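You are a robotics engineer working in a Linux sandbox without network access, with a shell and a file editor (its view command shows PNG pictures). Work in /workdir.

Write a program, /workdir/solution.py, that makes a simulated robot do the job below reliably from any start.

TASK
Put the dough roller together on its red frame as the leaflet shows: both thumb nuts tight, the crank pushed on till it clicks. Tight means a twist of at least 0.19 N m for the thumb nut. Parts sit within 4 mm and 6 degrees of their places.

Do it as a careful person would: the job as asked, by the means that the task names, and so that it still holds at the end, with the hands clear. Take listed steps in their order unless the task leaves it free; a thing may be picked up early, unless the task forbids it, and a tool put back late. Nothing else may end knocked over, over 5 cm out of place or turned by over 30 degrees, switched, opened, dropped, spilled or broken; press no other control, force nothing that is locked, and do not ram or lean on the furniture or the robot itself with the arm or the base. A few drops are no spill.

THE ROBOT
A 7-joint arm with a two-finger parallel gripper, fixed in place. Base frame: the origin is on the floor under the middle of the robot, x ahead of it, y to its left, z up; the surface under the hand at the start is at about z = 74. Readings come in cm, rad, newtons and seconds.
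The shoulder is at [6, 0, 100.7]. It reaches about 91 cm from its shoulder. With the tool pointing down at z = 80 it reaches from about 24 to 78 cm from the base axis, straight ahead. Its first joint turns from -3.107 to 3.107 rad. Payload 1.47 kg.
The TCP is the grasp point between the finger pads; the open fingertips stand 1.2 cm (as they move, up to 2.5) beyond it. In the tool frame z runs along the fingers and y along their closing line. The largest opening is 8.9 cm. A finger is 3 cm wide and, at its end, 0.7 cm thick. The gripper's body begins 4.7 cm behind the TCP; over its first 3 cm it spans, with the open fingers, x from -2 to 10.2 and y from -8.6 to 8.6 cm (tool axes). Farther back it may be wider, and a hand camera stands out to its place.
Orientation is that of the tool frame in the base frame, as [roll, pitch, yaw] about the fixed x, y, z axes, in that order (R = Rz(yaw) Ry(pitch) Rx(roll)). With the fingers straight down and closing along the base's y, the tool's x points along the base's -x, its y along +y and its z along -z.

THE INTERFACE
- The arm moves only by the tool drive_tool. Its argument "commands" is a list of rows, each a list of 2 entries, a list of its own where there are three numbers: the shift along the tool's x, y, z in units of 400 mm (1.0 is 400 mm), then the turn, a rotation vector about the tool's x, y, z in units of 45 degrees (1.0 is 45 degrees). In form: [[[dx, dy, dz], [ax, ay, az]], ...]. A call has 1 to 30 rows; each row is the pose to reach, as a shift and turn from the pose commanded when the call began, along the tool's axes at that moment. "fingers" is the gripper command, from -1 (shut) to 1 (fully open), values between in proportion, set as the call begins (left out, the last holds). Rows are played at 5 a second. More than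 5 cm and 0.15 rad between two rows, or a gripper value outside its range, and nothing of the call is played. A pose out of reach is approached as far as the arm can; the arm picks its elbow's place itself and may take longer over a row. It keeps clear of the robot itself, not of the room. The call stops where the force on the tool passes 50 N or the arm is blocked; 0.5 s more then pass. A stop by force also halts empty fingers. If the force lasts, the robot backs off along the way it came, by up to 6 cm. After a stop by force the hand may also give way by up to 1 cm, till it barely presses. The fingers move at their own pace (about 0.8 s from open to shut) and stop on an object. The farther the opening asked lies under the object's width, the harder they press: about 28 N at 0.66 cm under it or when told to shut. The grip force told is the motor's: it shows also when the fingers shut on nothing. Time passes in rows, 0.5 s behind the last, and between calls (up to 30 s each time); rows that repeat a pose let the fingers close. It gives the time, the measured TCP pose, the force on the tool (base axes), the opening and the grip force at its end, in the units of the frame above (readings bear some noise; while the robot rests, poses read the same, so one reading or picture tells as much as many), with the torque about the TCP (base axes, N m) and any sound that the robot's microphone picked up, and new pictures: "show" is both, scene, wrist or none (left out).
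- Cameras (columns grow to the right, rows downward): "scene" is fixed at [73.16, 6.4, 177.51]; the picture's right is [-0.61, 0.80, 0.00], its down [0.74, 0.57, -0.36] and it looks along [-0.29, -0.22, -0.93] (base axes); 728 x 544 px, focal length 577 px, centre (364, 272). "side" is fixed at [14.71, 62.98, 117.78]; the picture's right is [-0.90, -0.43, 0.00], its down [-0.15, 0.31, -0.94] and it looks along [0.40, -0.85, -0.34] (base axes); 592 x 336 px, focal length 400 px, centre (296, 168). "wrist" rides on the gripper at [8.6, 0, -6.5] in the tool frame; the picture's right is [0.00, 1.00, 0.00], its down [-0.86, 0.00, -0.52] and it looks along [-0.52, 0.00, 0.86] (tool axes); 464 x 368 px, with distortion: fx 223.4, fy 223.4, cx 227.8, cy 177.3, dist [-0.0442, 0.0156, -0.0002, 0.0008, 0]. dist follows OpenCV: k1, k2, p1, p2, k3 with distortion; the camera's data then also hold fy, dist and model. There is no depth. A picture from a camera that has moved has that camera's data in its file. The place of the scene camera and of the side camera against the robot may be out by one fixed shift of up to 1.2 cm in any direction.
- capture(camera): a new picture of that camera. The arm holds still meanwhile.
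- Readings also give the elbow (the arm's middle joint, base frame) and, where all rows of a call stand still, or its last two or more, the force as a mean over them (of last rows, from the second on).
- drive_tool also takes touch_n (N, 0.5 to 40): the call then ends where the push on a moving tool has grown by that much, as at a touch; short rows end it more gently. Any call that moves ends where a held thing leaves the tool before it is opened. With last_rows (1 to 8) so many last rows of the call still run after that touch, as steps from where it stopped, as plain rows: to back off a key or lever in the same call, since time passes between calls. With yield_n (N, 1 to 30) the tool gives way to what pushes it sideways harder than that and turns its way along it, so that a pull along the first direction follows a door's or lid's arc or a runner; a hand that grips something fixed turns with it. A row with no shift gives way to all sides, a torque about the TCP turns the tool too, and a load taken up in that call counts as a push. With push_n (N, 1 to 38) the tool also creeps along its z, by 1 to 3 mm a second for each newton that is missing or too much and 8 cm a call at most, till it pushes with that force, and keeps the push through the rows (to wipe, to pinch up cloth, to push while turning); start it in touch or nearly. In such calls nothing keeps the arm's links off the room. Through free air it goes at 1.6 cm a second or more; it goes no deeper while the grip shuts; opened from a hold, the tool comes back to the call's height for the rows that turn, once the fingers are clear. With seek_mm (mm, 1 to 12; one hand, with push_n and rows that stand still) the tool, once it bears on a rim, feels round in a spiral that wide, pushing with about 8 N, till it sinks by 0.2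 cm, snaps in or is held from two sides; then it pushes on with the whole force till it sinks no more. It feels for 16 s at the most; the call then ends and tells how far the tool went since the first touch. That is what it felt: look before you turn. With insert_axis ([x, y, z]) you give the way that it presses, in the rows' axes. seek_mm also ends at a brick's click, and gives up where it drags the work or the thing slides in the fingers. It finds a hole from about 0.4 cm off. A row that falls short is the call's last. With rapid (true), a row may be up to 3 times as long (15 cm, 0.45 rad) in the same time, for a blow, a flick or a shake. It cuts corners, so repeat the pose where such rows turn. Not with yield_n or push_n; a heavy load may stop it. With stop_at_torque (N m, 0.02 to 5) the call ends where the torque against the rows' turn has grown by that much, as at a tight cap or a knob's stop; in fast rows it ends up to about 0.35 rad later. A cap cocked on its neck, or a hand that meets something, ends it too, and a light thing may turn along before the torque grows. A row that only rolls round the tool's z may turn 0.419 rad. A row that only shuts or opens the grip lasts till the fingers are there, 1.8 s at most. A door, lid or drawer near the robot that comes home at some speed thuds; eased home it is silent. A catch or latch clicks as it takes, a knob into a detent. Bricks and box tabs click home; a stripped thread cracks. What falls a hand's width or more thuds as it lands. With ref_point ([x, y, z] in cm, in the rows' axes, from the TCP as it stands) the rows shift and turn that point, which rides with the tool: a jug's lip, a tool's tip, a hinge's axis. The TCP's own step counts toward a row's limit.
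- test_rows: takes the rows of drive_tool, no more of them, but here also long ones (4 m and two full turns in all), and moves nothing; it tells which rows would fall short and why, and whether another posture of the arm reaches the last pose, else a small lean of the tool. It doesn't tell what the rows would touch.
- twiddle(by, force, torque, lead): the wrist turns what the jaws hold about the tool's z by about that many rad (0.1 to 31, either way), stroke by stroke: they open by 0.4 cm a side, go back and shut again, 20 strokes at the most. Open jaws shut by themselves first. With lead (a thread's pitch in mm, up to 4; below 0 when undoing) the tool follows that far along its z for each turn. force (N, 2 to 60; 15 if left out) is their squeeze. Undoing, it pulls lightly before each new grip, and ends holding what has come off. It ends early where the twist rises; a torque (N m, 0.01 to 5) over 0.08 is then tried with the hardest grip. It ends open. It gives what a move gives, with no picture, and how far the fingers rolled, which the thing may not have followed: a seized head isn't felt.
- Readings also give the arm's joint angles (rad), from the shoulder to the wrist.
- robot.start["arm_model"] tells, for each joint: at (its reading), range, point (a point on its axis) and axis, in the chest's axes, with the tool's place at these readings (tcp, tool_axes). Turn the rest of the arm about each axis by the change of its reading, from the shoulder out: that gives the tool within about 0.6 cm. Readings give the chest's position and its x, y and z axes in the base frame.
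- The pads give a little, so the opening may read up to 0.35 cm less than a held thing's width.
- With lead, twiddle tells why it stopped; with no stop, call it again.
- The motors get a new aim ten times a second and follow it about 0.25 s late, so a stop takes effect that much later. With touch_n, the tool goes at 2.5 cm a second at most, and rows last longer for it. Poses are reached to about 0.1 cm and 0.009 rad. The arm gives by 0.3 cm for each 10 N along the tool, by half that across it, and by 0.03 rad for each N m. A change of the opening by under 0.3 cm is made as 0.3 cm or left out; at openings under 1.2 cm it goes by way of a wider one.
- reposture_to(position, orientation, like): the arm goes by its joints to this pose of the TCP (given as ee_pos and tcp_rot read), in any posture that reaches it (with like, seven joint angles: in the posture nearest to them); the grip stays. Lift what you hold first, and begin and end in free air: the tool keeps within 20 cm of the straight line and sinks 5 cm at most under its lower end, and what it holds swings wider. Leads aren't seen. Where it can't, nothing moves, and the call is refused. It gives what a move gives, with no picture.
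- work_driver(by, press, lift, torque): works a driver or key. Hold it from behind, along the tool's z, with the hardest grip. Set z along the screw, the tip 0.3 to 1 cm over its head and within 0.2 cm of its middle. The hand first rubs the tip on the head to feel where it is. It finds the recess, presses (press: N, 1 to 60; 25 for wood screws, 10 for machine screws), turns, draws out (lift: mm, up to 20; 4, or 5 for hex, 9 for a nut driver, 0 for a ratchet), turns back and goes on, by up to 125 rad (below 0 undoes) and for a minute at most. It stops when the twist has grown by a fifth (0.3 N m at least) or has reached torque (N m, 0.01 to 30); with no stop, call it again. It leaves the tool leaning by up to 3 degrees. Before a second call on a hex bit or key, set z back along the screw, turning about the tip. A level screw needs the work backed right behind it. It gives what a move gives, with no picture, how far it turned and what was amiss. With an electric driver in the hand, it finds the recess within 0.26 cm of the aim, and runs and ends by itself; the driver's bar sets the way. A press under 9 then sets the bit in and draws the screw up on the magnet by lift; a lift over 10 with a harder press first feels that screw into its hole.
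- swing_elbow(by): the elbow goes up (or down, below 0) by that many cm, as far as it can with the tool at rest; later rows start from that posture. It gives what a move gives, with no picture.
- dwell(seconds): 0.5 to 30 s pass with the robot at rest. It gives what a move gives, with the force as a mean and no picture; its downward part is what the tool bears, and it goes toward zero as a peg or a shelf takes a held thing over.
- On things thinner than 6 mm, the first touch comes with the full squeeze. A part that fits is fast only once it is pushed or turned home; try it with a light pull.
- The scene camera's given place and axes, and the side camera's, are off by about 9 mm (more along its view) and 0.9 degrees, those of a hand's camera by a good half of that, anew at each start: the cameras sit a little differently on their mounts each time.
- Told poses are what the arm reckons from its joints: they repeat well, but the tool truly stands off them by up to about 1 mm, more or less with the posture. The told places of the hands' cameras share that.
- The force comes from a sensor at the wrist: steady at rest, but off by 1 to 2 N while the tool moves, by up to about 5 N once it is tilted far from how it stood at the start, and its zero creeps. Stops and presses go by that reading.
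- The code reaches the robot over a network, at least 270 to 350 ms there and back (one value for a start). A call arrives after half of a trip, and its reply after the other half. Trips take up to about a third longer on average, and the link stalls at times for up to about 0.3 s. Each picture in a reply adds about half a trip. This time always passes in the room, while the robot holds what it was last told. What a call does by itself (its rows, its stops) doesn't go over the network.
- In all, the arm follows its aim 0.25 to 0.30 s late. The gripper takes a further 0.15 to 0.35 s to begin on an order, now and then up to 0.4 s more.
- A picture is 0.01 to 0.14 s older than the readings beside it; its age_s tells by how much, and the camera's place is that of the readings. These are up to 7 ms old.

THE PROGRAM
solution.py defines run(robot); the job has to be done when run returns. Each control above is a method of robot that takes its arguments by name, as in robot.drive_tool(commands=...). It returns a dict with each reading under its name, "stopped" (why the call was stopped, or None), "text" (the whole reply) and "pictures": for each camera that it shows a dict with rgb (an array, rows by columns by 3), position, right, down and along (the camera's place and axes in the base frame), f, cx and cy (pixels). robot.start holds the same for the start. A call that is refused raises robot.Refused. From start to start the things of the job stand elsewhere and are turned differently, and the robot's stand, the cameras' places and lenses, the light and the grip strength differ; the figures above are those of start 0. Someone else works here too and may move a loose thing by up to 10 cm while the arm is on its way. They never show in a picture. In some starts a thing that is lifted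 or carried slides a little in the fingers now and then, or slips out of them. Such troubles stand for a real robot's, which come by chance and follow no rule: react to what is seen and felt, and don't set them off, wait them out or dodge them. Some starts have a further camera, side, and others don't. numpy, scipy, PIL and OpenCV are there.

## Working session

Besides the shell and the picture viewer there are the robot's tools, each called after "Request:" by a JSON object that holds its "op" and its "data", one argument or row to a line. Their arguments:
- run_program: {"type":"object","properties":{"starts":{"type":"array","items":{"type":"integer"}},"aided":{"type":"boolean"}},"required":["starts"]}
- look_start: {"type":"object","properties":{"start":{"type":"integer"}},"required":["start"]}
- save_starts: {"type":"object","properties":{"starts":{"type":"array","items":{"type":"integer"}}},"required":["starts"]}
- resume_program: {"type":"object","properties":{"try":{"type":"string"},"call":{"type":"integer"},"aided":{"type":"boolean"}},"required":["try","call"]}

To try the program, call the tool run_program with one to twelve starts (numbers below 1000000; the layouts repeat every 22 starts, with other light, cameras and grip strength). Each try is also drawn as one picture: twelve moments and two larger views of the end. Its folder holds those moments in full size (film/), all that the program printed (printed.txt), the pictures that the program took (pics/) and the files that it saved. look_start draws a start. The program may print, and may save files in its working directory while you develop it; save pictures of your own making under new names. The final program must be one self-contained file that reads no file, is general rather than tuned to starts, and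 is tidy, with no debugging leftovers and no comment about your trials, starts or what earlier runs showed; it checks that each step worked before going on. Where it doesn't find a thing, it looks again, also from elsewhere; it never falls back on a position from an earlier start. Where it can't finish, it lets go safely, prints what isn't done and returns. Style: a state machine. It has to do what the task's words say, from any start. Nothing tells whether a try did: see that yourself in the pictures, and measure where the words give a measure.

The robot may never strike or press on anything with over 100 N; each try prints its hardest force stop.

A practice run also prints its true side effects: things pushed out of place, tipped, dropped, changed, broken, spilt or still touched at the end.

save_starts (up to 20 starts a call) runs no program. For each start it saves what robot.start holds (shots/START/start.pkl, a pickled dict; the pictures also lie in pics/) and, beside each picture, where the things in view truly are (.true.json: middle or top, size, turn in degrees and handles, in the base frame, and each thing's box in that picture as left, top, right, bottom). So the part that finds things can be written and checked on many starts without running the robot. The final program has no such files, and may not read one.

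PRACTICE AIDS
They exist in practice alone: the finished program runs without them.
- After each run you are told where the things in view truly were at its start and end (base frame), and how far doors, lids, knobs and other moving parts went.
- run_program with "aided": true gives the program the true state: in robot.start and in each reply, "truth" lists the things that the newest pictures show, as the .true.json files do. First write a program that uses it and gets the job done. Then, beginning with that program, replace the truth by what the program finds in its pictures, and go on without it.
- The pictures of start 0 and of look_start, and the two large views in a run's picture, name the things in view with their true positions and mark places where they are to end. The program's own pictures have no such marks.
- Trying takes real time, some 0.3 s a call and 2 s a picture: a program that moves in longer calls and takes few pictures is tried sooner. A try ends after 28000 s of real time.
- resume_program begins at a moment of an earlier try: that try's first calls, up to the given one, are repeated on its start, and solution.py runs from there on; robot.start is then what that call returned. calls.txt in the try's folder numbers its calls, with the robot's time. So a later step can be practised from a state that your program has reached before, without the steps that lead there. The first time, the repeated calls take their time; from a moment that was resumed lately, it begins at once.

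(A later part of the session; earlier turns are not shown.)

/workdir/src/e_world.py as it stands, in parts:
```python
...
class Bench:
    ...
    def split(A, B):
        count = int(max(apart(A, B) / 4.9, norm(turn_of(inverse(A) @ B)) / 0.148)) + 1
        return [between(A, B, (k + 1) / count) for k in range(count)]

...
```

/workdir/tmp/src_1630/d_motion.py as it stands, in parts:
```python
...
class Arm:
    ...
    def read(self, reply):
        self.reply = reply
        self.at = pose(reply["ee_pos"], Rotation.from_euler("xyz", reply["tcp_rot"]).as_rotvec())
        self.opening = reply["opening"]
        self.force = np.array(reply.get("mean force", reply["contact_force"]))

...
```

```bash
cd /workdir; cat src/h_fitting.py src/i_job.py
```

```text
# ---------------------------------------------------------------- fitting the parts

class Step:
    """One step of the leaflet: a kind of part, its place on the frame and the tool's attitudes there, the best first.

    `method` fits the held part, and `mend` helps one that has been let go of and is nearly home.
    """

    def __init__(self, kind, place, attitudes, method, mend=None):
        self.kind, self.place, self.attitudes = kind, np.array(place, float), attitudes
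        self.method, self.mend = method, mend
        self.seat, self.slack, self.done = None, kind in (NUT, CRANK), False

    def is_seat(self, T):
        """Whether a pose in the frame's axes is the seat; rollers and the crank may turn about their axles."""
        axes = (Y,) if self.kind in (LONG_ROLLER, SHORT_ROLLER, CRANK) else (Z,) if self.kind is NUT else (Y, Z)
        askew = max(norm((T - self.seat)[:3, :3] @ axis) for axis in axes)
        return apart(T, self.seat) < (0.4 if self.kind in (CRANK, SPACER) else 0.32) and askew < 4.5 * DEG


def seat_in_reach(bench, step):
    """The held part's seat in the frame's own axes, turned so that the arm can put it there."""
    for attitude in step.attitudes:
        held = attitude @ bench.in_hand
        turn = np.arctan2(-held[0, 1], held[1, 1])
        seat = pose(step.place, (0, 0, turn - wrap(turn, step.kind.period) if step.kind.period else turn))
        if held[2, 2] < 0:
            seat = seat @ pose(turn=(0, np.pi, 0))
        if bench.arm.reaches(bench.frame @ seat @ inverse(bench.in_hand)):
            return seat
    raise Setback("the seat is out of reach")


def frame_in_view(bench, picture):
    """The frame's pose as this picture has it, which takes out what the arm errs by in this posture."""
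    held = [(bench.held.kind.shape, picture.tool @ bench.in_hand)] if bench.held else []
    bodies = [part.body for part in bench.parts if part.fitted] + held
    x = fit([(picture, FRAME.shape, lambda x: slid(bench.frame, x), bodies)], (0.05, 0.05, 0.002), (3, 2, 1.5, 1.5))
    print(f"  frame {x[:2].round(2)} {x[2] / DEG:.2f}")  # DEV
    DEBUG[-1][1].append((FRAME.shape, slid(bench.frame, x))) if DEBUG[-1][0] is picture else 0  # DEV
    return slid(bench.frame, x)


def measure_slide(bench, frame):
    """A board between the fingers is edge-on to the hand's camera, so the scene camera tells how far it has slid."""
    arm, none = bench.arm, (0,)
    picture, was = arm.picture("scene"), arm.at @ bench.in_hand
    fitted = [part.body for part in bench.parts if part.fitted]
    for near in (span(-4, 4, 0.25), span(-0.5, 0.5, 0.25)):
        seen, clear = track(FRAME, frame, frame, (near, near, none, none, none, (-0.02, 0, 0.02)),
                        (1, 1, 1, 0.015, 0.015, 0.015), [picture], fitted + [(BOARD.shape, was)])
        arm.mounts["scene"] = inverse(picture.told) @ frame @ inverse(seen) @ picture.pose
    pads = arm.at @ pose((0, 0, tip_length(arm.holding) - 0.6))
    spans = (span(-0.9, 0.9, 0.15), none, span(-0.6, 1.2, 0.15), none, span(-0.18, 0.18, 0.03), none)
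    T, sure = track(BOARD, was, pads, spans, (0.3, 1e-6, 0.3, 1e-6, 0.05, 1e-6), [picture], fitted + [(FRAME.shape, frame)])
    D = inverse(pads) @ T @ inverse(was) @ pads  # DEV
    print(f"  slide {D[:3, 3].round(2)} {(turn_of(D) / DEG).round(1)} sure {sure:.2f} frame {clear:.2f}", np.round(picture.support(BOARD.shape, T, fitted + [(FRAME.shape, frame)]), 2))  # DEV
    DEBUG.append((picture, [(BOARD.shape, T), (FRAME.shape, frame)]))  # DEV
    if min(sure, clear) > 0.35:
        bench.in_hand = inverse(arm.at) @ T


def line_up(bench, seat, way):
    """Brings the held part along `way`, offsets from its seat, and looks; returns the tool's pose that seats it."""
    arm = bench.arm
    stops = [bench.frame @ shifted(seat, offset) @ inverse(bench.in_hand) for offset in way]
    path = bench.route(stops[0], arm.opening)
    for T in stops[1:]:
        path += [path[-1]] + arm.line(T, 1.0, path[-1])
    if not arm.follow(path + path[-1:], show="wrist"):
        raise Setback("the arm was held up on its way")
    picture = arm.picture()
    measure_hold(bench, picture)
    frame = frame_in_view(bench, picture)
    if bench.lay.edgewise:
        measure_slide(bench, frame)
    return frame @ seat @ inverse(bench.in_hand)


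def lower(bench, goal, height, touch=4):
    """Lowers the tool to a height above the goal, or till it touches; tells the height reached."""
    arm = bench.arm
    arm.follow(arm.line(raised(arm.aim, goal[2, 3] + height - arm.at[2, 3]), 0.45), touch_n=touch)
    print(f"  lowered {(arm.at[:3, 3] - goal[:3, 3]).round(2)} want {height:.2f} F {arm.force}")  # DEV
    return arm.at[2, 3] - goal[2, 3]


def feel_in(bench, goal, push=8, way=-Z):
    """Feels round for the opening that the held part bears on."""
    arm = bench.arm
    arm.drive([arm.aim] * 3, push_n=push, seek_mm=3, insert_axis=(arm.aim[:3, :3].T @ way).tolist())
    arm.aim = arm.at
    print(f"  felt {(arm.at[:3, 3] - goal[:3, 3]).round(2)} F {arm.force}", arm.reply.get("heard"), (arm.reply["stopped"] or "")[:70])  # DEV


def insert(bench, goal, entry, height):
    """Lowers the held part from just above its entry to a height over its seat."""
    bench.arm.trim(raised(goal, entry + 0.35))
    for _ in range(3):
        if lower(bench, goal, height) < max(height, 0) + 0.25:
            return
        feel_in(bench, goal)
    raise Setback("the %s does not go in" % bench.held.kind.name)


def slide_in_block(bench, step):
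    entry = POST_TOP - step.place[2]
    goal = line_up(bench, step.seat, np.outer((entry + 3.2, entry + 0.7), Z))
    lowest_tips = {BRASS: 7.75, SPACER: 9.0, TOP_BLOCK: 12.45}[step.kind]
    insert(bench, goal, entry, max(0.0, TABLE + lowest_tips + tip_length(bench.arm.holding) - goal[2, 3]))
    let_go(bench, 0.7, (TABLE + 19 - bench.arm.at[2, 3]) * Z)


def lay_in_roller(bench, step):
    entry = STUD_TOP - step.place[2]
    goal = line_up(bench, step.seat, np.outer((entry + 3.2, entry + 0.7), Z))
    insert(bench, goal, entry, -0.2)
    let_go(bench, 0.9, (TABLE + 19 - bench.arm.at[2, 3]) * Z)


def put_on_plate(bench, step):
    entry = STUD_TOP - step.place[2]
    goal = line_up(bench, step.seat, np.outer((entry + 2.5, entry + 0.8), Z))
    insert(bench, goal, entry, -0.2)
    let_go(bench, 1.0, 5 * Z)


def lay_on_board(bench, step):
    """Beside its seat the rollers leave no room for a finger, so the board is held flat between the fingers by one end.
    It goes on the far pin first, and comes down on the near pin as the fingers open."""
    arm, out = bench.arm, np.sign(step.place[0])
    rim = pose((step.place[0], -PEG_Y - 0.68, PEG_FOOT))
    hooked = rim @ pose(turn=(7 * DEG, 0, 0)) @ inverse(rim) @ shifted(step.seat, -0.05 * Y)
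    goal = line_up(bench, hooked, [(out * 3, 0, 7), (out * 3, 0, 1.5)])
    arm.follow(arm.line(raised(goal, 1.3), 0.8), touch_n=4)
    arm.trim(raised(goal, 1.2), 3)
    lower(bench, goal, -0.05)
    rest, back = arm.aim, -arm.aim[:3, 2]
    free = arm.follow(arm.line(shifted(rest, 0.6 * bench.frame[:3, 1]), 0.1), touch_n=3.5)
    print(f"  pulled {(inverse(bench.frame)[:3, :3] @ (arm.at - goal)[:3, 3]).round(2)} F {arm.force} w {arm.opening} {free}")  # DEV
    if free:
        arm.follow(arm.line(raised(arm.aim, 1.5), 0.5))
        raise Setback("the feed board does not go on its pin")
    arm.drive([rest], show="wrist")
    DEBUG.append((arm.picture(), [(BOARD.shape, arm.at @ bench.in_hand), (FRAME.shape, bench.frame)]))  # DEV
    let_go(bench, 0.8, 2.5 * back, 2.5 * back + 9 * Z)


def nudge_board(bench, step, seen):
    """Turns a board that lies on top of one pin about the other one, by a push on its outer edge."""
    arm, out = bench.arm, np.sign(step.place[0])
    high = max(apply(inverse(bench.frame) @ seen, np.outer((-PEG_Y, PEG_Y), Y)), key=lambda hole: hole[2])
    outward = out * (high[0] - step.place[0])
    y = np.sign(high[1]) * (PEG_Y if outward > 0 else -5.45)
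    start, end = (bench.frame @ tool_pose((out * (PEG_X + 4.0 + room), y, PEG_FOOT + 0.25 + tip_length(0)), np.pi)
                  for room in (max(outward, 0) + 0.8, -0.35))
    bench.travel(raised(start, 6), 0)
    arm.follow(arm.line(start, 1.0), touch_n=3)
    arm.follow(arm.line(end, 0.1), touch_n=2)
    print(f"  nudged {outward:.2f} to {(inverse(bench.frame) @ arm.at)[:3, 3].round(2)} F {arm.force} {(arm.reply['stopped'] or '')[:30]}")  # DEV
    arm.follow(arm.line(start) + arm.line(raised(start, 9), 3, start))


def twist_tight(bench, step):
    """Turns the nut between the fingers down its stud until the twist rises, and takes the hand off."""
    arm = bench.arm
    for _ in range(3):
        arm.read(arm.robot.twiddle(by=31, torque=NUT_TORQUE, lead=NUT_LEAD))
        arm.aim = arm.at
        print(f"  twiddled {(inverse(bench.frame) @ arm.at)[:3, 3].round(2)}", arm.reply["t"], arm.reply["text"].split("chest axes")[1].splitlines()[1:3], arm.reply["stopped"])  # DEV
        step.slack = "torque asked for" not in arm.reply["text"]
        if arm.reply["stopped"]:
            break
    arm.follow(arm.line(raised(arm.aim, 5)), 4.5)


def screw_on_nut(bench, step):
    arm = bench.arm
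    entry = STUD_TOP - step.place[2]
    goal = line_up(bench, step.seat, np.outer((entry + 2.5, entry + 0.9), Z))
    arm.trim(raised(goal, entry + 0.5))
    lower(bench, goal, -0.2)
    bench.held = arm.holding = None
    twist_tight(bench, step)


def tighten_nut(bench, step, seen):
    """Takes hold again of a nut that sits on its stud, and turns it on."""
    height = (inverse(bench.frame) @ seen)[2, 3]
    T = bench.frame @ Pinch((*step.place[:2], height + 0.4), np.pi, 2.6).tool()
    bench.travel(raised(T, 3), 4.1)
    bench.arm.trim(raised(T, 2))
    if lower(bench, T, 0) > 0.3:
        raise Setback("the fingers met something on their way down")
    twist_tight(bench, step)


def push_on_crank(bench, step):
    arm = bench.arm
    along = bench.frame[:3, 1]
    goal = line_up(bench, step.seat, [(0, -3.6, 9), (0, -3.4, 0), (0, -2.6, 0)])
    arm.trim(shifted(goal, -2.2 * along), 3)
    for _ in range(3):
        left = (goal[:3, 3] - arm.at[:3, 3]) @ along
        arm.follow(arm.line(shifted(arm.aim, along * (left + 0.4)), 0.2), touch_n=6)
        print("  slid", (arm.at[:3, 3] - goal[:3, 3]).round(2), arm.force, arm.reply.get("heard"))  # DEV
        if "heard" not in arm.reply:
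            feel_in(bench, goal, 14, along)
        if "heard" in arm.reply:
            break
    else:
        if arm.follow(arm.line(shifted(arm.aim, -2.5 * along), 0.3), touch_n=6):
            raise Setback("the crank does not click on")
    step.slack = False
    let_go(bench, 2.0, 10 * Z)


def inspect(bench, step):
    """Looks at a part on its seat, from a second place too if in doubt; tells its pose and how sure the sight is."""
    arm, kind, T = bench.arm, step.kind, bench.frame @ step.seat
    bearing, _, _, twist, _, _ = arm.polar(arm.aim)
    near, none = span(-0.3, 0.3, 0.15), (0,)
    spans, spread = (near, near, span(-0.2, 2, 0.15), none, none, none), (0.2, 0.2, 0.3, 0.05, 0.05, 0.05)
    view = bench.viewpoint(T[:3, 3], 20, bearing + twist)
    if step.method is slide_in_block:
        view = shifted(view, -6 * view[:3, 0] - np.sign(step.place[1]) * 7 * bench.frame[:3, 1])
    if kind is BOARD:
        view = bench.viewpoint(T[:3, 3] - 8 * bench.frame[:3, 0], 20, yaw_of(bench.frame) + np.pi)
        spans = (near[::2], near[::2], (0, 0.45, 0.9), (-0.13, 0, 0.13), (-0.2, 0, 0.2), span(-0.12, 0.12, 0.04))
        spread = (0.3, 0.3, 0.3, 0.1, 0.15, 0.1)
    if kind is PLATE:
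        near, tilts = span(-0.9, 0.9, 0.3), span(-0.24, 0.24, 0.08)
        spans, spread = (near, near, span(0, 2, 0.5), tilts[2:5], tilts, (-0.04, 0, 0.04)), (0.3, 0.3, 0.3, 0.1, 0.15, 0.1)
    if kind is CRANK:
        view = bench.viewpoint(apply(bench.frame, step.place - 2 * Z), 22, yaw_of(bench.frame) + np.pi / 2)
        view = shifted(view, 3 * bench.frame[:3, 0])
        T = bench.frame @ pose(step.place, (0, np.pi / 2, 0))
        spans, spread = (none, span(-1.2, 0.3, 0.3), none, none, span(-1.6, 1.6, 0.08), none), (0.05, 0.3, 0.05, 0.01, 0.1, 0.01)
    side = np.sign(step.place[1]) or -1
    second = bench.viewpoint(T[:3, 3], 20, yaw_of(bench.frame) + np.pi + side * np.pi / 2 + 0.4)
    pictures = []
    for view in (view, shifted(second, 5 * side * bench.frame[:3, 1])):
        pictures.append(bench.look(at_height(view, max(view[2, 3], TABLE + 20.5)), 7))
        U, sure = track(kind, T, T, spans, spread, pictures, bench.fixtures())
        D = inverse(T) @ U  # DEV
        print(f"  seated {D[:3, 3].round(2)} {(turn_of(D) / DEG).round(1)} sure {sure:.2f}")  # DEV
        DEBUG.append((pictures[-1], [(kind.shape, U)]))  # DEV
        if sure > 0.5 and step.is_seat(inverse(bench.frame) @ U):
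            break
    return U, sure


def leaflet_steps():
    def down(*yaws):
        return [tool_pose((0, 0, 0), yaw * DEG) for yaw in yaws]

    def blocks(kind, z):
        return [Step(kind, (0, y, z), down(180, 0), slide_in_block) for y in (-FORK_Y, FORK_Y)]

    level = [tool_pose((0, 0, 0), np.pi, (0, -np.pi / 2))]
    return [*blocks(BRASS, FORK_FLOOR), Step(LONG_ROLLER, (0, 0, LOWER_AXLE), down(270), lay_in_roller),
            *blocks(SPACER, LOWER_AXLE), Step(SHORT_ROLLER, (0, 0, UPPER_AXLE), down(270), lay_in_roller),
            *blocks(TOP_BLOCK, UPPER_AXLE),
            *(Step(BOARD, (x, 0, PEG_FOOT), level, lay_on_board, nudge_board) for x in (-PEG_X, PEG_X)),
            Step(PLATE, (0, 0, POST_TOP), down(270, 90), put_on_plate),
            *(Step(NUT, (v * STUD_X, -v * FORK_Y, POST_TOP + 1), down(180, 135, 225), screw_on_nut, tighten_nut)
              for v in (1, -1)),
            Step(CRANK, (0, -AXLE_END - 0.1, LOWER_AXLE - AXLE_SAG), down(90), push_on_crank)]
# ---------------------------------------------------------------- the job

class Job:
    """The state machine: each state does one thing and returns the next state."""

    MOST_STATES, MOST_SETBACKS, MOST_MOVES = 600, 12, 12  # the last two for each step

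    def __init__(self, robot):
        self.bench = Bench(robot)
        self.steps = leaflet_steps()
        self.part = self.grasp = self.setback = None
        self.setbacks = self.jams = self.mends = self.moves = 0

    @property
    def step(self):
        return next((step for step in self.steps if not step.done), None)

    def run(self, state):
        for _ in range(self.MOST_STATES):
            try:
                state = state()
            except (Setback, self.bench.arm.robot.Refused) as setback:
                print("setback:", setback)
                self.setback, self.setbacks = setback, self.setbacks + getattr(setback, "weight", 1)
                state = self.recover if self.setbacks < self.MOST_SETBACKS else None
            if state is None:
                break
        self.leave()

    def survey(self):
        survey(self.bench, self.setbacks)
        return self.choose

    def choose(self):
        """Picks the part for the next step of the leaflet."""
        bench = self.bench
        if bench.leaflet is None:
            return self.survey
        if self.step is None or self.moves > self.MOST_MOVES:
            return None
        parts = [part for part in bench.parts if part.kind is self.step.kind and not part.fitted]
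        if self.part not in parts:
            self.part = min(parts, key=lambda p: (not p.tumbled, p.pose is None, p.loose and bench.arm.polar(p.pose)[1]))
        self.part.bound_for = self.step.place
        return self.search if self.part.pose is None or self.part.tumbled else self.approach

    def search(self):
        if self.part.pose is not None:
            examine(self.bench, self.part)
        if self.part.pose is None:
            seek(self.bench, self.part, self.setbacks)
        return self.choose

    def approach(self):
        """Goes above the part and makes sure that it still lies there; a grasp stays shunned if the hand cannot get there."""
        bench, part = self.bench, self.part
        self.grasp = useful_grasp(bench, part, part.pose) or fetching_grasp(bench, part)
        if self.grasp is None:
            return self.draw_out
        above = raised(part.pose @ self.grasp.tool, 6)
        print(part.kind.name, "#", bench.arm.robot.calls(), "t", bench.arm.reply["t"], "fit" if self.grasp.attitude is None else "move", (bench.arm.polar(above) * [1 / DEG, 1, 1, 1 / DEG, 1 / DEG, 1 / DEG]).round(), round(self.grasp.opening, 1))  # DEV
        bench.shunned.append(raised(above, -6))
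        if part.kind.lying_of(part.pose).edgewise:
            twist = bench.arm.polar(above)[3]
            picture = overview(bench, apply(part.pose, (0, 0, 0.5)), 24, twist + np.copysign(65 * DEG, np.pi - twist))
        else:
            picture = bench.look(above, self.grasp.opening)
        bench.shunned.pop()
        keep_track(bench, picture)
        if part.pose is None or part.tumbled or apart(raised(part.pose @ self.grasp.tool, 6), above) > 1.2:
            return self.choose
        return self.take

    def draw_out(self):
        """Looks again at a part that no grasp suits, and drags it to a better place."""
        bench, part = self.bench, self.part
        bench.shunned = []
        examine(bench, part)
        if part.pose is not None and fetching_grasp(bench, part) is None:
            self.moves += 1
            drag(bench, part)
        return self.choose

    def take(self):
        pick(self.bench, self.part, self.grasp)
        self.jams = 0
        return self.fit if self.grasp.attitude is None else self.shift

    def shift(self):
        """Puts the part down where and how it can be taken for fitting."""
        self.moves += 1
        put_down(self.bench, self.grasp.attitude)
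        self.part.tumbled, self.mends = self.part.tumbled or self.mends > 0, 0
        return self.choose

    def fit(self):
        step = self.step
        step.seat, self.mends = seat_in_reach(self.bench, step), 0
        step.method(self.bench, step)
        return self.check

    def check(self):
        """Looks whether the part sits on its seat."""
        bench, step, part = self.bench, self.step, self.part
        part.pose = part.last_seen = bench.frame @ step.seat
        part.pose, sure = inspect(bench, step)
        if sure < 0.5:
            part.pose, part.tumbled = None, True
            raise Setback("the %s is not on its seat" % part.kind.name)
        if step.slack or not step.is_seat(inverse(bench.frame) @ part.pose):
            if step.mend and self.mends < (4 if part.kind is BOARD else 2):
                return self.mend
            raise Setback("the %s does not sit right" % part.kind.name)
        part.fitted = step.done = True
        self.setbacks, self.moves, self.mends, bench.shunned = 0, 0, 0, []
        bench.arm.robot.keep(self)  # DEV
        return self.choose

    def mend(self):
        self.mends += 1
        self.step.mend(self.bench, self.step, self.part.pose)
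        return self.check

    def recover(self):
        """Gets the hand clear after a setback and decides where to take up the work again."""
        bench, arm, step = self.bench, self.bench.arm, self.step
        lost = bench.held is not None and isinstance(self.setback, Lost)
        if lost:
            note_loss(bench)
        bench.rise()
        if lost and step.seat is not None and apart(self.part.last_seen, at_height(bench.frame @ step.seat, self.part.last_seen[2, 3])) < 2:
            return self.check
        if bench.held is None:
            return self.choose
        self.jams += 1
        if self.grasp.attitude is None and self.jams < 3:
            return self.fit
        put_down(bench, bench.lay.pose)
        return self.choose

    def leave(self):
        """Lets go of anything still held, takes the hand away and tells what is not done."""
        bench, arm = self.bench, self.bench.arm
        for last_move in (bench.rise, lambda: bench.held and put_down(bench, bench.lay.pose), bench.withdraw):
            try:
                last_move()
            except (Setback, arm.robot.Refused) as setback:
                print("setback:", setback)
        undone = [step.kind.name for step in self.steps if not step.done]
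        print("Not done: " + ", ".join(undone) if undone else "The dough roller is put together.")
```

```bash
cd /workdir; for s in 82; do echo == $s; grep -v -E "lowered|^  frame|took|hold" runs/025_start$s/out.txt | cut -c1-220 | tail -n +1 | head -130; done
```

```text
== 82
brass bearing block # 7 t 26.7 fit [51. 46. 83. 99.  0.  0.] 3.4
DROP brass bearing block 2 2 [-16.1   9.    3.9]
setback: the part has left the fingers
  lost at [-16.1   9.    3.9] # 14
  leads brass bea [34.7 35.6 74.9]L0=1.32 [28.1 57.6 76.4]L2=0.10 [35.6 38.  75.6]L2=0.04
  make brass bea [34.7 35.6 74.9]L0=1.38 [34.7 35.6 74.9]L3=1.23 [34.7 35.7 75. ]L1=0.78 [1.38, 0.78, 0.68, 1.23]
brass bearing block # 19 t 90.2 fit [51. 46. 83. 95.  0.  0.] 3.4
TRUTH take brass bearing block [([-16.1, 8.8, 0.9], 57.0, 0, [1.9, 3.2, 1.8]), ([-15.8, -36.7, 0.9], 91.0, 0, [1.9, 3.2, 1.8])]
  seated [-0.    0.12 -0.1 ] [1.  1.2 0.2] sure 1.33
brass bearing block # 31 t 122.9 fit [  3.  61.  83. 177.   0.   0.] 3.4
  felt [-0.09 -0.15  1.72] F [0.53 0.13 5.44] None 
  seated [-0.03 -0.03 -0.04] [-0.   0.4  0.4] sure 1.09
long-axled roller # 46 t 175.4 fit [ 71.  59.  84. 218.   0.   0.] 4.7
DROP long-axled roller 7 23 [-19.1   0.1   9.2]
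setback: the part has left the fingers
  lost at [-19.1   0.1   9.2] # 54
  leads long-axle [36.3 31.2 75.6]L1=1.08 [28.8 28.9 75.6]L1=0.39 [38.2 36.4 75.6]L1=0.12
  make long-axle [36.3 31.2 75.6]L1t=0.87 [36.7 31.6 75.6]L1=0.66 [36.8 31.8 76.4]L0=0.55 [0.55, 0.87]
long-axled roller # 58 t 214.7 fit [ 48.  44.  83. 263.  -3.   0.] 4.7
TRUTH take long-axled roller [([-18.1, 4.7, 1.6], 41.0, 90, [3.4, 3.4, 18.7])]
DROP long-axled roller 2 2 [-18.1   5.2   5.6]
setback: the part has left the fingers
  lost at [-18.1   5.2   5.6] # 65
  leads long-axle [36.5 31.3 76.4]L0=0.81 [30.1 29.1 75.6]L1=0.31
  make long-axle [36.2 31.1 75.6]L1t=0.86 [36.7 31.5 75.6]L1=0.69 [37.  31.5 76.4]L0=0.49 [0.49, 0.86]
long-axled roller # 70 t 259.7 fit [ 48.  44.  83. 263.  -4.   0.] 4.7
TRUTH take long-axled roller [([-18.2, 4.7, 1.6], 41.0, 90, [3.4, 3.4, 18.7])]
  seated [-0.06 -0.01 -0.07] [-0.9 -0.   0.4] sure 1.46
spacer block # 82 t 296.5 fit [ 32.  50.  85. 232.   0.   0.] 3.4
spacer block # 88 t 311.1 fit [ 32.  50.  85. 232.   0.   0.] 3.4
  see spacer bl moved 0.76 sure 0.09
  find spacer bl 1.16 [42.3 25.4 74. ]
spacer block # 89 t 312.8 fit [ 35.  44.  85. 227.   0.   0.] 3.4
  seated [ 0.02 -0.02  0.3 ] [-0.4  0.6 -1. ] sure 0.95
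spacer block # 101 t 341.1 move [ 35.  74.  83. 210.   7.   4.] 4.7
DROP spacer block 12 12 [  3. -16.   3.]
STILL HELD 3.19
  put 2.40
  put 2.59
  put 2.11
spacer block # 119 t 379.9 fit [ 31.  51.  85. 270.   0.   0.] 3.4
  see spacer bl moved 0.69 sure 1.77
TRUTH take spacer block [([3.3, -16.2, 1.8], 27.0, 1, [1.9, 3.2, 3.5]), ([0.0, -6.8, 8.7], -45.0, 0, [1.9, 3.2, 3.5]), ([3.1, -16.2, 4.7], 28.0, 1, [1.9, 3.2, 3.5]), ([-1.6, -23.8, 1.8], 20.0, 4, [1.9, 3.2, 3.5]), ([-1.5
DROP spacer block 6 33 [-16.7 -10.9   6.1]
setback: the part has left the fingers
  lost at [-16.7 -10.9   6.2] # 127
  see top block moved 0.71 sure 0.12
  leads spacer bl [47.8 10.5 75. ]L1=1.09 [58.5 29.8 75. ]L1=0.58 [52.2 28.2 75.6]L2=0.55
  see top block moved 0.62 sure 0.08
  make spacer bl [47.8 10.4 75. ]L1=1.03 [47.8 10.4 75. ]L1=0.92 [47.6 10.4 75. ]L1=0.47 [0.42, 1.03, 0.28]
spacer block # 131 t 412.7 move [ 13.  43.  83. 108.  -9.  27.] 4.7
  see spacer bl moved 0.08 sure 0.46
  see top block moved 1.04 sure 0.08
  make spacer bl [47.8 10.4 75. ]L1=1.03 [47.8 10.4 75. ]L1=0.91 [47.6 10.4 75. ]L1=0.48 [0.4, 1.03, 0.28]
spacer block # 134 t 426.3 move [ 13.  43.  83. 108.  -9.  27.] 4.7
  see spacer bl moved 0.05 sure 0.46
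  see top block moved 1.14 sure 0.07
  make spacer bl [47.8 10.4 75. ]L1=1.05 [47.8 10.4 75. ]L1=0.93 [47.6 10.4 75. ]L1=0.47 [0.44, 1.05, 0.31]
spacer block # 137 t 442.9 move [ 13.  43.  83. 108.  -9.  27.] 4.7
  see spacer bl moved 0.03 sure 0.47
  see top block moved 0.98 sure 0.08
  make spacer bl [47.8 10.4 75. ]L1=1.04 [47.8 10.4 75. ]L1=0.93 [47.6 10.4 75. ]L1=0.50 [0.4, 1.04, 0.29]
spacer block # 140 t 459.9 move [ 13.  43.  83. 108.  -9.  27.] 4.7
  see spacer bl moved 0.07 sure 0.46
  see top block moved 1.04 sure 0.07
  make spacer bl [47.8 10.5 75. ]L1=1.02 [47.8 10.5 75. ]L1=0.93 [47.6 10.5 75. ]L1=0.43 [0.36, 1.02, 0.28]
spacer block # 143 t 475.9 move [ 13.  43.  83. 107.  -8.  27.] 4.7
  see spacer bl moved 0.05 sure 0.49
  see top block moved 1.11 sure 0.15
  find top block 0.21 [57.6 16.7 74. ]
  make spacer bl [47.8 10.4 75. ]L1=1.08 [47.8 10.4 75. ]L1=0.98 [47.6 10.5 75. ]L1=0.49 [0.37, 1.08, 0.28]
spacer block # 146 t 492.3 move [ 13.  43.  83. 108.  -8.  27.] 4.7
  see spacer bl moved 0.02 sure 0.48
  make spacer bl [47.8 10.4 75. ]L1=1.03 [47.8 10.4 75. ]L1=0.94 [47.3 10.8 75. ]L1=0.46 [0.42, 1.03, 0.26]
spacer block # 149 t 508.5 move [ 13.  43.  83. 108.  -9.  27.] 4.7
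  see spacer bl moved 0.07 sure 0.50
  make spacer bl [47.8 10.4 75. ]L1=1.07 [47.8 10.4 75. ]L1=0.99 [47.6 10.5 75. ]L1=0.50 [0.39, 1.07, 0.28]
spacer block # 152 t 523.8 move [ 13.  43.  83. 107.  -8.  27.] 4.7
  see spacer bl moved 0.04 sure 0.52
  make spacer bl [47.8 10.4 75. ]L1=1.04 [47.8 10.4 75. ]L1=0.96 [47.5 10.4 75. ]L1=0.45 [0.43, 1.04, 0.26]
spacer block # 155 t 541.1 move [ 13.  43.  83. 107.  -8.  27.] 4.7
  see spacer bl moved 0.06 sure 0.51
  make spacer bl [47.8 10.4 75. ]L1=1.06 [47.8 10.4 75. ]L1=1.00 [47.6 10.5 75. ]L1=0.47 [0.39, 1.06, 0.27]
spacer block # 158 t 558.2 move [ 13.  43.  83. 108.  -9.  27.] 4.7
  see spacer bl moved 0.04 sure 0.49
  make spacer bl [47.8 10.4 75. ]L1=1.05 [47.8 10.4 75. ]L1=1.00 [47.3 10.8 75. ]L1=0.45 [0.35, 1.05, 0.32]
spacer block # 161 t 575.2 move [ 13.  43.  83. 108.  -9.  27.] 4.7
  see spacer bl moved 0.06 sure 0.49
  make spacer bl [47.8 10.4 75. ]L1=1.06 [47.8 10.4 75. ]L1=1.00 [47.5 10.5 75. ]L1=0.45 [0.38, 1.06, 0.27]
spacer block # 164 t 592.5 move [ 13.  43.  83. 108.  -8.  27.] 4.7
  see spacer bl moved 0.02 sure 0.49
  make spacer bl [47.8 10.4 75. ]L1=0.99 [47.8 10.4 75. ]L1=0.94 [47.5 10.5 75. ]L1=0.42 [0.41, 0.99, 0.24]
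spacer block # 167 t 610.2 move [ 13.  43.  83. 108.  -9.  27.] 4.7
  see spacer bl moved 0.03 sure 0.52
  make spacer bl [47.8 10.4 75. ]L1=1.01 [47.8 10.4 75. ]L1=0.98 [47.5 10.5 75. ]L1=0.45 [0.4, 1.01, 0.26]
spacer block # 170 t 627.5 move [ 13.  43.  83. 108.  -9.  27.] 4.7
  see spacer bl moved 0.06 sure 0.50
  make spacer bl [47.8 10.4 75. ]L1=1.04 [47.8 10.4 75. ]L1=0.97 [48.4 11.3 75.8]L0=0.43 [0.43, 1.04, 0.26]
spacer block # 173 t 644.8 move [ 13.  43.  83. 108.  -9.  27.] 4.7
  see spacer bl moved 0.05 sure 0.50
  make spacer bl [47.8 10.4 75. ]L1=1.05 [47.8 10.4 75. ]L1=0.99 [47.6 10.5 75. ]L1=0.49 [0.36, 1.05, 0.29]
spacer block # 176 t 661.5 move [ 13.  43.  83. 108.  -9.  27.] 4.7
  see spacer bl moved 0.04 sure 0.49
  make spacer bl [47.8 10.5 75. ]L1=1.05 [47.8 10.5 75. ]L1=0.96 [47.5 10.5 75. ]L1=0.45 [0.38, 1.05, 0.25]
spacer block # 179 t 678.4 move [ 13.  43.  83. 107.  -8.  27.] 4.7
  see spacer bl moved 0.04 sure 0.49
  make spacer bl [47.8 10.4 75. ]L1=1.04 [47.8 10.4 75. ]L1=0.99 [47.3 10.8 75. ]L1=0.45 [0.39, 1.04, 0.26]
spacer block # 182 t 695.6 move [ 13.  43.  83. 107.  -8.  27.] 4.7
  see spacer bl moved 0.05 sure 0.51
  make spacer bl [47.8 10.4 75. ]L1=1.05 [47.8 10.4 75. ]L1=0.97 [47.6 10.5 75. ]L1=0.43 [0.4, 1.05, 0.27]
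spacer block # 185 t 712.3 move [ 13.  43.  83. 107.  -8.  27.] 4.7
  see spacer bl moved 0.07 sure 0.52
  make spacer bl [47.8 10.4 75. ]L1=1.05 [47.8 10.4 75. ]L1=0.99 [47.3 10.8 75. ]L1=0.47 [0.39, 1.05, 0.29]
spacer block # 188 t 728.9 move [ 13.  43.  83. 108.  -8.  27.] 4.7
  see spacer bl moved 0.02 sure 0.50
  make spacer bl [47.8 10.4 75. ]L1=1.10 [47.8 10.4 75. ]L1=1.04 [47.6 10.5 75. ]L1=0.45 [0.4, 1.1, 0.29]
spacer block # 191 t 745.8 move [ 13.  43.  83. 107.  -8.  27.] 4.7
  see spacer bl moved 0.03 sure 0.50
  make spacer bl [47.8 10.4 75. ]L1=1.05 [47.8 10.4 75. ]L1=1.00 [47.5 10.5 75. ]L1=0.42 [0.37, 1.05, 0.27]
spacer block # 194 t 763.0 move [ 13.  43.  83. 107.  -8.  27.] 4.7
  see spacer bl moved 0.04 sure 0.49
  make spacer bl [47.8 10.4 75. ]L1=1.04 [47.8 10.4 75. ]L1=1.00 [47.5 10.5 75. ]L1=0.47 [0.39, 1.04, 0.29]
spacer block # 197 t 780.1 move [ 13.  43.  83. 108.  -9.  27.] 4.7
  see spacer bl moved 0.05 sure 0.50
  make spacer bl [47.8 10.4 75. ]L1=1.03 [47.8 10.4 75. ]L1=0.98 [47.5 10.5 75. ]L1=0.43 [0.37, 1.03, 0.26]
spacer block # 200 t 796.7 move [ 13.  43.  83. 107.  -8.  27.] 4.7
  see spacer bl moved 0.03 sure 0.51
  make spacer bl [47.8 10.4 75. ]L1=1.03 [47.8 10.4 75. ]L1=0.99 [47.5 10.5 75. ]L1=0.44 [0.38, 1.03, 0.26]
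spacer block # 203 t 814.0 move [ 13.  43.  83. 107.  -8.  27.] 4.7
  see spacer bl moved 0.04 sure 0.50
```

```bash
cd /workdir; for s in 83; do echo == $s; grep -v -E "lowered|^  frame|took|hold" runs/025_start$s/out.txt | cut -c1-200 | awk '/^top block/{f=1} f' | head -70; done
```

```text
== 83
top block # 121 t 356.2 fit [-43.  64.  84. 232.   0.   0.] 2.9
  see top block moved 0.16 sure 0.41
  find top block 0.32 [ 53.4 -47.9  74. ]
  seated [ 0.   -0.12  0.02] [-0.6 -0.3 -0.7] sure 1.18
  find top block 1.07 [ 51.8 -49.1  74. ]
top block # 134 t 386.6 fit [-47.  67.  84.  99.   0.   0.] 3.4
  see top block moved 0.53 sure 0.37
  find top block 0.17 [ 52.2 -48.2  74. ]
  find top block 1.07 [ 51.8 -49.1  74. ]
top block # 136 t 394.9 fit [-47.  67.  84.  99.   0.   0.] 3.4
  see top block moved 0.53 sure 0.34
  find top block 0.21 [ 50.6 -50.7  74. ]
  find top block 1.08 [ 51.8 -49.1  74. ]
top block # 138 t 403.2 fit [-47.  67.  84.  99.   0.   0.] 3.4
  see top block moved 0.54 sure 0.34
  find top block 0.14 [ 52.2 -48.2  74. ]
  find top block 1.07 [ 51.8 -49.1  74. ]
top block # 140 t 411.6 fit [-47.  67.  84.  99.   0.   0.] 3.4
  see top block moved 0.52 sure 0.36
  find top block 0.17 [ 52.2 -48.3  74. ]
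  find top block 1.08 [ 51.8 -49.1  74. ]
top block # 142 t 420.0 fit [-47.  67.  84.  99.   0.   0.] 3.4
  see top block moved 0.49 sure 0.36
  find top block 0.19 [ 52.2 -48.2  74. ]
  find top block 1.07 [ 51.8 -49.1  74. ]
top block # 144 t 428.3 fit [-47.  67.  84.  99.   0.   0.] 3.4
  see top block moved 0.74 sure 0.36
  find top block 0.18 [ 52.2 -48.3  74. ]
  find top block 1.08 [ 51.8 -49.1  74. ]
top block # 146 t 436.4 fit [-47.  67.  84.  99.   0.   0.] 3.4
  see top block moved 0.61 sure 0.39
  find top block 0.17 [ 52.2 -48.2  74. ]
  find top block 1.07 [ 51.8 -49.1  74. ]
top block # 148 t 444.6 fit [-47.  67.  84.  99.   0.   0.] 3.4
  see top block moved 0.56 sure 0.37
  find top block 0.19 [ 52.2 -48.2  74. ]
  find top block 1.08 [ 51.8 -49.1  74. ]
top block # 150 t 452.9 fit [-47.  67.  84.  99.   0.   0.] 3.4
  see top block moved 0.52 sure 0.40
  find top block 0.15 [ 52.2 -48.2  74. ]
  find top block 1.08 [ 51.8 -49.1  74. ]
top block # 152 t 461.2 fit [-47.  67.  84.  99.   0.   0.] 3.4
  see top block moved 0.59 sure 0.39
  find top block 0.19 [ 52.2 -48.3  74. ]
  find top block 1.06 [ 51.8 -49.1  74. ]
top block # 154 t 469.4 fit [-47.  67.  84.  99.   0.   0.] 3.4
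  see top block moved 0.59 sure 0.39
  find top block 0.19 [ 52.2 -48.3  74. ]
  find top block 1.08 [ 51.8 -49.1  74. ]
top block # 156 t 477.4 fit [-47.  67.  84.  99.   0.   0.] 3.4
  see top block moved 0.52 sure 0.31
  find top block 0.18 [ 52.2 -48.2  74. ]
  find top block 1.09 [ 51.8 -49.1  74. ]
top block # 158 t 485.5 fit [-47.  67.  84.  99.   0.   0.] 3.4
  see top block moved 0.53 sure 0.38
  find top block 0.18 [ 52.2 -48.2  74. ]
  find top block 1.08 [ 51.8 -49.1  74. ]
top block # 160 t 493.7 fit [-47.  67.  84.  99.   0.   0.] 3.4
  see top block moved 0.65 sure 0.40
  find top block 0.20 [ 52.1 -48.2  74. ]
  find top block 1.08 [ 51.8 -49.1  74. ]
top block # 162 t 501.9 fit [-47.  67.  84.  99.   0.   0.] 3.4
  see top block moved 0.61 sure 0.32
  find top block 0.16 [ 52.2 -48.2  74. ]
  find top block 1.08 [ 51.8 -49.1  74. ]
top block # 164 t 510.2 fit [-47.  67.  84.  99.   0.   0.] 3.4
  see top block moved 0.59 sure 0.36
  find top block 0.18 [ 52.2 -48.2  74. ]
  find top block 1.08 [ 51.8 -49.1  74. ]
top block # 166 t 518.4 fit [-47.  67.  84.  99.   0.   0.] 3.4
```

```bash
cd /workdir; for s in 77; do echo == $s; grep -v -E "lowered|^  frame|took|hold|  leads [a-z -]* $" runs/025_start$s/out.txt | cut -c1-170 | awk '/^long-axled/{f=1} f' | head -30; grep -n -E "FAILED|DROP" runs/025_start77/out.txt | cut -c1-200; done
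```

```text
== 77
long-axled roller # 117 t 368.0 fit [ 14.  45.  84. 254.   0.   0.] 4.7
DROP long-axled roller 7 23 [-19.2   0.1   9.2]
setback: the part has left the fingers
  lost at [-19.2   0.1   9.2] # 125
  see spacer bl moved 0.36 sure 1.36
  see top block moved 0.34 sure 1.49
  see spacer bl moved 0.14 sure 0.07
  leads long-axle [19.8 -4.3 75.6]L1=0.12
  see spacer bl moved 0.59 sure 0.08
  leads long-axle [20.  -4.3 75.6]L1=0.32 [26.6 -4.6 75.6]L1=0.15 [31.9  2.4 75.6]L1=0.07
  make long-axle [24.1 -3.5 79.9]L0t=0.40 [24.8 -2.3 81.9]L0t=0.37 [26.  -1.3 82.7]L0t=0.34 [0.4, 0.33]
  leads long-axle [23.1 -6.8 75.6]L1=0.10
  see spacer bl moved 0.85 sure 0.10
  leads long-axle [23.1 -6.8 75.6]L1=0.10
  leads long-axle [30.4 -1.4 75.6]L1=0.43 [26.  -4.7 75.6]L1=0.21 [21.9 -4.8 76.4]L0=0.00
  leads long-axle [23.8 -4.  75.6]L1=0.47 [27.3 -3.9 75.6]L1=0.20 [22.8 13.5 76.4]L0=0.00
  make long-axle [25.5 -2.6 80.6]L0t=0.43 [25.4 -4.  80.1]L0t=0.39 [23.3 -4.6 75.6]L1=0.34 [0.43, 0.34]
  leads long-axle [ 45.1 -54.2  75.6]L1=0.00
  leads long-axle [ 45.1 -54.2  75.6]L1=0.00
  leads long-axle [ 16.3 -84.4  75.6]L1=0.00
  leads long-axle [ 26.3 -59.4  75.6]L1=0.00 [ 41.7 -74.4  75.6]L1=0.00
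  leads long-axle [45.2 -0.2 75.6]L1=0.23 [62.6 29.6 76.4]L0=0.14 [66.9 29.8 76.4]L0=0.12
  leads long-axle [45.2 -0.2 75.6]L1=0.23
  leads long-axle [ 44.3 -86.2  75.6]L1=0.00
  see top block moved 0.30 sure 1.08
  leads long-axle [ 44.3 -86.2  75.6]L1=0.00
setback: the long-axled roller is not to be seen
  see spacer bl moved 0.74 sure 0.38
  leads long-axle [19.6 -3.7 75.6]L1=0.41 [29.2 -1.4 76.4]L0=0.09 [22.4 -4.9 76.4]L0=0.00
  make long-axle [24.4 -3.3 80.5]L0t=0.58 [24.  -4.3 79.8]L0t=0.49 [24.9 -3.1 81.4]L0t=0.48 [0.58, 0.33]
12:DROP brass bearing block 1 17 [ -0.4 -23.1   4.9]
25:DROP brass bearing block 17 28 [-18.  -28.4   3.6]
49:DROP brass bearing block 11 27 [12.8 17.9  4.9]
67:DROP long-axled roller 7 23 [-19.2   0.1   9.2]
102:FAILED long-axled roller
125:DROP feed board 7 33 [ 10.4 -15.5  11.1]
133:DROP feed board 11 49 [ 13.8 -13.1  12.1]
152:DROP top plate 17 37 [ 3.1 19.2  8.7]
173:FAILED top plate
```

```bash
cd /workdir; grep -v -E "lowered|^  frame|took|hold" runs/025_start83/out.txt | cut -c1-200 | head -48; cat tmp/d10.py | head -120; ls runs/025_start83 | head -20
```

```text
brass bearing block # 6 t 25.7 fit [-37.  45.  83. 201.  -0.  -0.] 3.4
  seated [ 0.08  0.15 -0.18] [ 0.7 -0.6  0.3] sure 1.32
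brass bearing block # 18 t 84.2 move [-42.  80.  83. 203.  22.   9.] 4.7
brass bearing block # 24 t 99.2 move [-42.  80.  83. 203.  22.   9.] 4.7
  see brass bea moved 0.72 sure 0.02
  find brass bea 1.73 [ 58.9 -50.1  74. ]
brass bearing block # 25 t 101.0 move [-43.  73.  83. 199.   4.   1.] 4.7
DROP brass bearing block 2 7 [ -9.5 -25.9   5.1]
setback: the part has left the fingers
  lost at [ -9.5 -26.    5.2] # 33
  see top block moved 1.03 sure 0.68
  leads brass bea [ 46.7 -46.   74.9]L3=1.20 [ 51.  -43.1  77. ]L2=0.24
  see top block moved 0.25 sure 0.48
  see top block moved 0.65 sure 0.38
  make brass bea [ 46.7 -46.   74.9]L3=1.48 [ 46.7 -46.   74.9]L0=1.16 [ 46.7 -46.1  74.9]L1=0.85 [1.16, 0.85, 0.65, 1.48]
brass bearing block # 38 t 136.3 move [-49.  61.  83. 182.   0.   0.] 4.7
TRUTH take brass bearing block [([-9.2, -22.8, 0.9], -46.0, 180, [1.9, 3.2, 1.8]), ([-0.1, -6.8, 6.1], 90.0, 0, [1.9, 3.2, 1.8])]
  put 0.06
brass bearing block # 47 t 163.2 move [-58.  54.  83.  88.  -2. -52.] 3.4
DROP brass bearing block 7 29 [-21.7 -22.8   5.5]
setback: the part has left the fingers
  lost at [-21.7 -22.9   5.5] # 55
  see top block moved 0.50 sure 0.29
  leads brass bea [ 27.8 -43.6  74.9]L3=0.78 [ 29.1 -46.1  75. ]L1=0.13
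  make brass bea [ 27.8 -43.7  74.9]L0=1.48 [ 27.8 -43.7  74.9]L3=1.26 [ 27.8 -43.7  75. ]L1=0.63 [1.48, 0.63, 0.19, 1.26]
brass bearing block # 60 t 199.0 fit [-63.  49.  83. 170.   0.   0.] 3.4
TRUTH take brass bearing block [([-28.0, -20.6, 0.9], -163.0, 0, [1.9, 3.2, 1.8]), ([-0.1, -6.8, 6.1], 90.0, 0, [1.9, 3.2, 1.8])]
  seated [ 0.02  0.03 -0.01] [-0.5 -0.2 -0.2] sure 1.08
long-axled roller # 72 t 232.4 fit [ 11.  40.  84. 225.   0.   0.] 4.7
  seated [ 0.03 -0.1  -0.05] [ 0.1 -0.   0.2] sure 1.47
spacer block # 84 t 263.9 fit [-48.  46.  85. 123.   0.   0.] 3.4
  seated [ 0.04 -0.02  0.18] [-0.4 -0.  -0. ] sure 0.80
spacer block # 96 t 296.3 fit [-41.  57.  85. 140.   0.   0.] 3.4
  seated [-0.04  0.06  0.12] [-0.  -0.2  1. ] sure 1.00
short-axled roller # 109 t 328.2 fit [  4.  45.  84. 231.   0.   0.] 4.7
  seated [ 0.   -0.01  0.03] [ 0. -0. -0.] sure 1.65
top block # 121 t 356.2 fit [-43.  64.  84. 232.   0.   0.] 2.9
  see top block moved 0.16 sure 0.41
  find top block 0.32 [ 53.4 -47.9  74. ]
  seated [ 0.   -0.12  0.02] [-0.6 -0.3 -0.7] sure 1.18
  find top block 1.07 [ 51.8 -49.1  74. ]
top block # 134 t 386.6 fit [-47.  67.  84.  99.   0.   0.] 3.4
  see top block moved 0.53 sure 0.37
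  find top block 0.17 [ 52.2 -48.2  74. ]
  find top block 1.07 [ 51.8 -49.1  74. ]
top block # 136 t 394.9 fit [-47.  67.  84.  99.   0.   0.] 3.4
  see top block moved 0.53 sure 0.34
  find top block 0.21 [ 50.6 -50.7  74. ]
VERBOSE=False
LIMIT=[700,2700]
P_DROP={LONG_ROLLER:.55,SHORT_ROLLER:.55,CRANK:.6,NUT:.4,PLATE:.4,BOARD:.25}
def harness(job):
    b=job.bench; arm=b.arm; rng=np.random.default_rng(int(abs(arm.at[0,3]*1000+arm.at[1,3]*77))+SEED)
    st=dict(armed=False,dropped=[],since=0); follow=arm.follow; take=job.take
    def truth(name):
        seen={}
        for l in arm.robot.log[st['since']:]:
            for t in l[2].get('truth',[]):
                if t['name']==name: seen[tuple(np.round(t['centre']))]=(apply(inverse(b.frame),t['centre']).round(1).tolist(),t['yaw'],t['tilt'],t['size'])
        return list(seen.values())
    def report(tag):
        if st['since']: print('TRUTH',tag,job.step.kind.name,truth(job.step.kind.name)); st['since']=0
    def take2():
        report('take'); st['armed']=rng.random()<P_DROP.get(job.step.kind,0.3) and st['dropped'].count(job.step)<2; st['left']=rng.uniform(0.2,5.5)
        return take()
    def follow2(path,opening=None,show=None,**o):
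        if st['armed'] and b.held:
            per=0.3 if 'touch_n' in o else 0.2
            if st['left']>per*len(path)+0.5: st['left']-=per*len(path)+0.5
            else:
                st['armed']=False; st['dropped'].append(job.step); job.setbacks=job.moves=0
                k=int(np.clip(st['left']/per,1,len(path))); follow(path[:k],**o)
                w=arm.holding; arm.holding=None; arm.drive(([] if o else path[k:])[:3] or [arm.aim]*3,w+1.5); arm.holding=w
                print('DROP',b.held.kind.name,k,len(path),(inverse(b.frame)@arm.at@b.in_hand)[:3,3].round(1)); st['since']=len(arm.robot.log)+2
                arm.drive([arm.aim]*5,0); print('STILL HELD',arm.opening); return follow(arm.line(path[-1]) if o else path[k+3:] or path[-1:],opening,show,**o)
        return follow(path,opening,show,**o)
    arm.follow=follow2; job.take=take2; job.MOST_SETBACKS=7; job.MOST_MOVES=7
    job.steps=[job.steps[k] for k in STEPS]; state=job.survey
    while True:
        job.run(state); step=job.step
        if step is None or b.leaflet is None: break
        report('FAILED'); print('FAILED',step.kind.name); FAILS.append(step.kind.name)
        chain=(BRASS,SPACER,TOP_BLOCK,LONG_ROLLER,SHORT_ROLLER); step.done=True; job.part.fitted=True
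        if job.part.pose is None: job.part.pose=pose((0,0,-50))
        for s in job.steps:
            if step.kind in chain and s.kind in chain or step.kind is PLATE and s.kind is NUT or step.kind in (BRASS,LONG_ROLLER) and s.kind is CRANK: s.done=True
        job.setbacks=job.moves=0; state=job.choose
FAILS=[]; SEED=5; WINDOW=(0.15,1.0); STEPS=range(14)
def run(robot):
    import sys
    robot=Recorder(robot); np.set_printoptions(suppress=True)
    out=sys.stdout; sys.stdout=open('out.txt','w',buffering=1)
    try:
        job=Job(robot); harness(job)
    except Exception:
        traceback.print_exc(file=sys.stdout); traceback.print_exc(limit=-1,file=out)
    finally:
        sys.stdout=out
        print('drops',sum(l.startswith('DROP') for l in open('out.txt')),'fails',FAILS)
        robot.save(); dump_debug()
calls.txt
dbg000.jpg
dbg001.jpg
dbg002.jpg
dbg003.jpg
dbg004.jpg
dbg005.jpg
dbg006.jpg
dbg007.jpg
dbg008.jpg
dbg009.jpg
dbg010.jpg
dbg011.jpg
dbg012.jpg
dbg013.jpg
dbg014.jpg
dbg015.jpg
dbg016.jpg
dbg017.jpg
dbg018.jpg
```

```bash
cd /workdir; sed -n 148,175p runs/025_start77/out.txt | cut -c1-220
```

```text
  pulled [-0.02  0.19 -0.06] F [-0.3 -1.1 -1. ] w 0.99 False
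  seated [-0.03  0.15  0.08] [0.1 0.4 0.1] sure 1.14
top plate # 263 t 1003.9 fit [ 10.  65.  82. 109.   0.   0.] 6.9
  took [-0.04  0.22] sure 0.97 w 5.39
DROP top plate 17 37 [ 3.1 19.2  8.7]
setback: the part has left the fingers
  lost at [ 3.  19.2  8.6] # 271
  leads top plate [61.2  6.1 74.5]L0=0.50 [67.2  6.5 74.5]L0=0.31 [63.7 26.1 74.5]L0=0.29
  make top plate [61.2  6.  75.5]L0t=0.72 [61.2  6.  74.5]L0=0.43 [67.   5.6 74.5]L0=0.28 [0.72]
top plate # 275 t 1040.7 move [  6.  56.  84. 241. -26.  -3.] 7.2
TRUTH take top plate [([5.3, 19.2, 1.5], -95.0, 23, [15.6, 5.4, 1.0])]
setback: the fingers did not get hold of the top plate
top plate # 281 t 1067.0 move [  2.  56.  83. 273. -22.   3.] 7.0
setback: the fingers met something on their way down
top plate # 285 t 1080.9 move [  6.  56.  84. 242. -28.  -6.] 7.5
  see short-axl moved 0.05 sure 0.48
  find short-axl 0.45 [55.1  9.4 76.4]
setback: the fingers met something on their way down
top plate # 289 t 1096.7 move [  6.  56.  83.  79. -22.   4.] 6.9
setback: the fingers met something on their way down
top plate # 293 t 1108.8 move [  4.  56.  83. 261. -22.   4.] 6.9
setback: the fingers met something on their way down
top plate # 297 t 1121.0 move [  8.  57.  83. 257. -22.   5.] 6.9
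setback: the fingers met something on their way down
Not done: top plate, thumb nut, thumb nut
FAILED top plate
The dough roller is put together.
```

```bash
cd /workdir; python3 - <<'E'
import glob,re
for f in sorted(glob.glob('runs/0*_start*/out.txt')+glob.glob('runs/0*_start*/printed.txt')):
    L=open(f).read().splitlines()
    cur=None
    for i,l in enumerate(L):
        m=re.match(r'([a-z\- ]+) # (\d+) t',l)
        if m: cur=m.group(1); c0=m.group(2)
        if 'lost at' in l and cur and 'roller' in cur:
            nat = not any(x.startswith('DROP') for x in L[max(0,i-3):i])
            nxt=[x for x in L[i+1:i+60] if x.startswith(('TRUTH','FAILED')) or (nat and x.strip().startswith('make'))][:1]
            d=[x for x in L[max(0,i-3):i] if x.startswith('DROP')]
            print(f[5:17], 'NAT' if nat else d[0].split('roller')[1][:7], l.strip()[8:34], '->', (nxt[0].split('roller')[-1][:42] if nxt else ''), nxt[0][:12] if nxt else '')
E
```

```text
021_start55/  13 17  [-0.   0.  15.3] # 107 -> TRUTH take spacer block [([-17.8, 5.2, 1.7 TRUTH take s
021_start56/  12 19  [ 0.1 -0.  17.8] # 52 -> TRUTH take spacer block [([3.5, -13.0, 1.7 TRUTH take s
021_start56/  15 17  [ 0.   0.  15.4] # 121 -> TRUTH take top block [([-13.8, -4.3, 1.2], TRUTH take t
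021_start57/  10 20  [-7.6  0.2 17.8] # 89 ->  [([-5.6, 7.1, 6.9], 18.0, 53, [3.4, 3.4,  TRUTH FAILED
023_start64/  5 16 [ [-3.   6.9 18.4] # 41 ->  [([-8.3, 11.0, 2.6], 178.0, 102, [3.4, 3. TRUTH FAILED
023_start65/  15 17  [-0.  -0.  15.4] # 47 -> TRUTH take feed board [([6.5, 11.4, 0.5],  TRUTH take f
023_start66/  17 18  [ 0.   0.1 15.3] # 48 -> TRUTH take feed board [([15.4, 12.0, 0.5], TRUTH take f
023_start67/  8 17 [ [ 0.1  0.  18.3] # 38 ->  [([-51.3, -16.7, -72.4], -118.0, 90, [3.4 TRUTH FAILED
025_start76/  16 17  [-0.   0.  15.3] # 147 -> TRUTH take top block [([-6.0, -15.0, 1.2], TRUTH take t
025_start77/  7 23 [ [-19.2   0.1   9.2] # 125 ->  [([-34.0, 8.9, 1.6], 178.0, 90, [3.4, 3.4 TRUTH take l
025_start78/  6 20 [ [ 0.4 18.1 14.9] # 184 ->  [([0.2, 18.4, 1.6], 20.0, 90, [3.4, 3.4,  TRUTH take s
025_start80/  17 20  [ 0.1  0.  15.4] # 126 -> TRUTH take top block [([9.1, -5.7, 1.2], - TRUTH take t
025_start81/  17 23  [ 0. -0. 17.] # 39 -> TRUTH take spacer block [([7.0, -16.1, 1.7 TRUTH take s
025_start82/  7 23 [ [-19.1   0.1   9.2] # 54 ->  [([-18.1, 4.7, 1.6], 41.0, 90, [3.4, 3.4, TRUTH take l
025_start82/  2 2 [- [-18.1   5.2   5.6] # 65 ->  [([-18.2, 4.7, 1.6], 41.0, 90, [3.4, 3.4, TRUTH take l
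```

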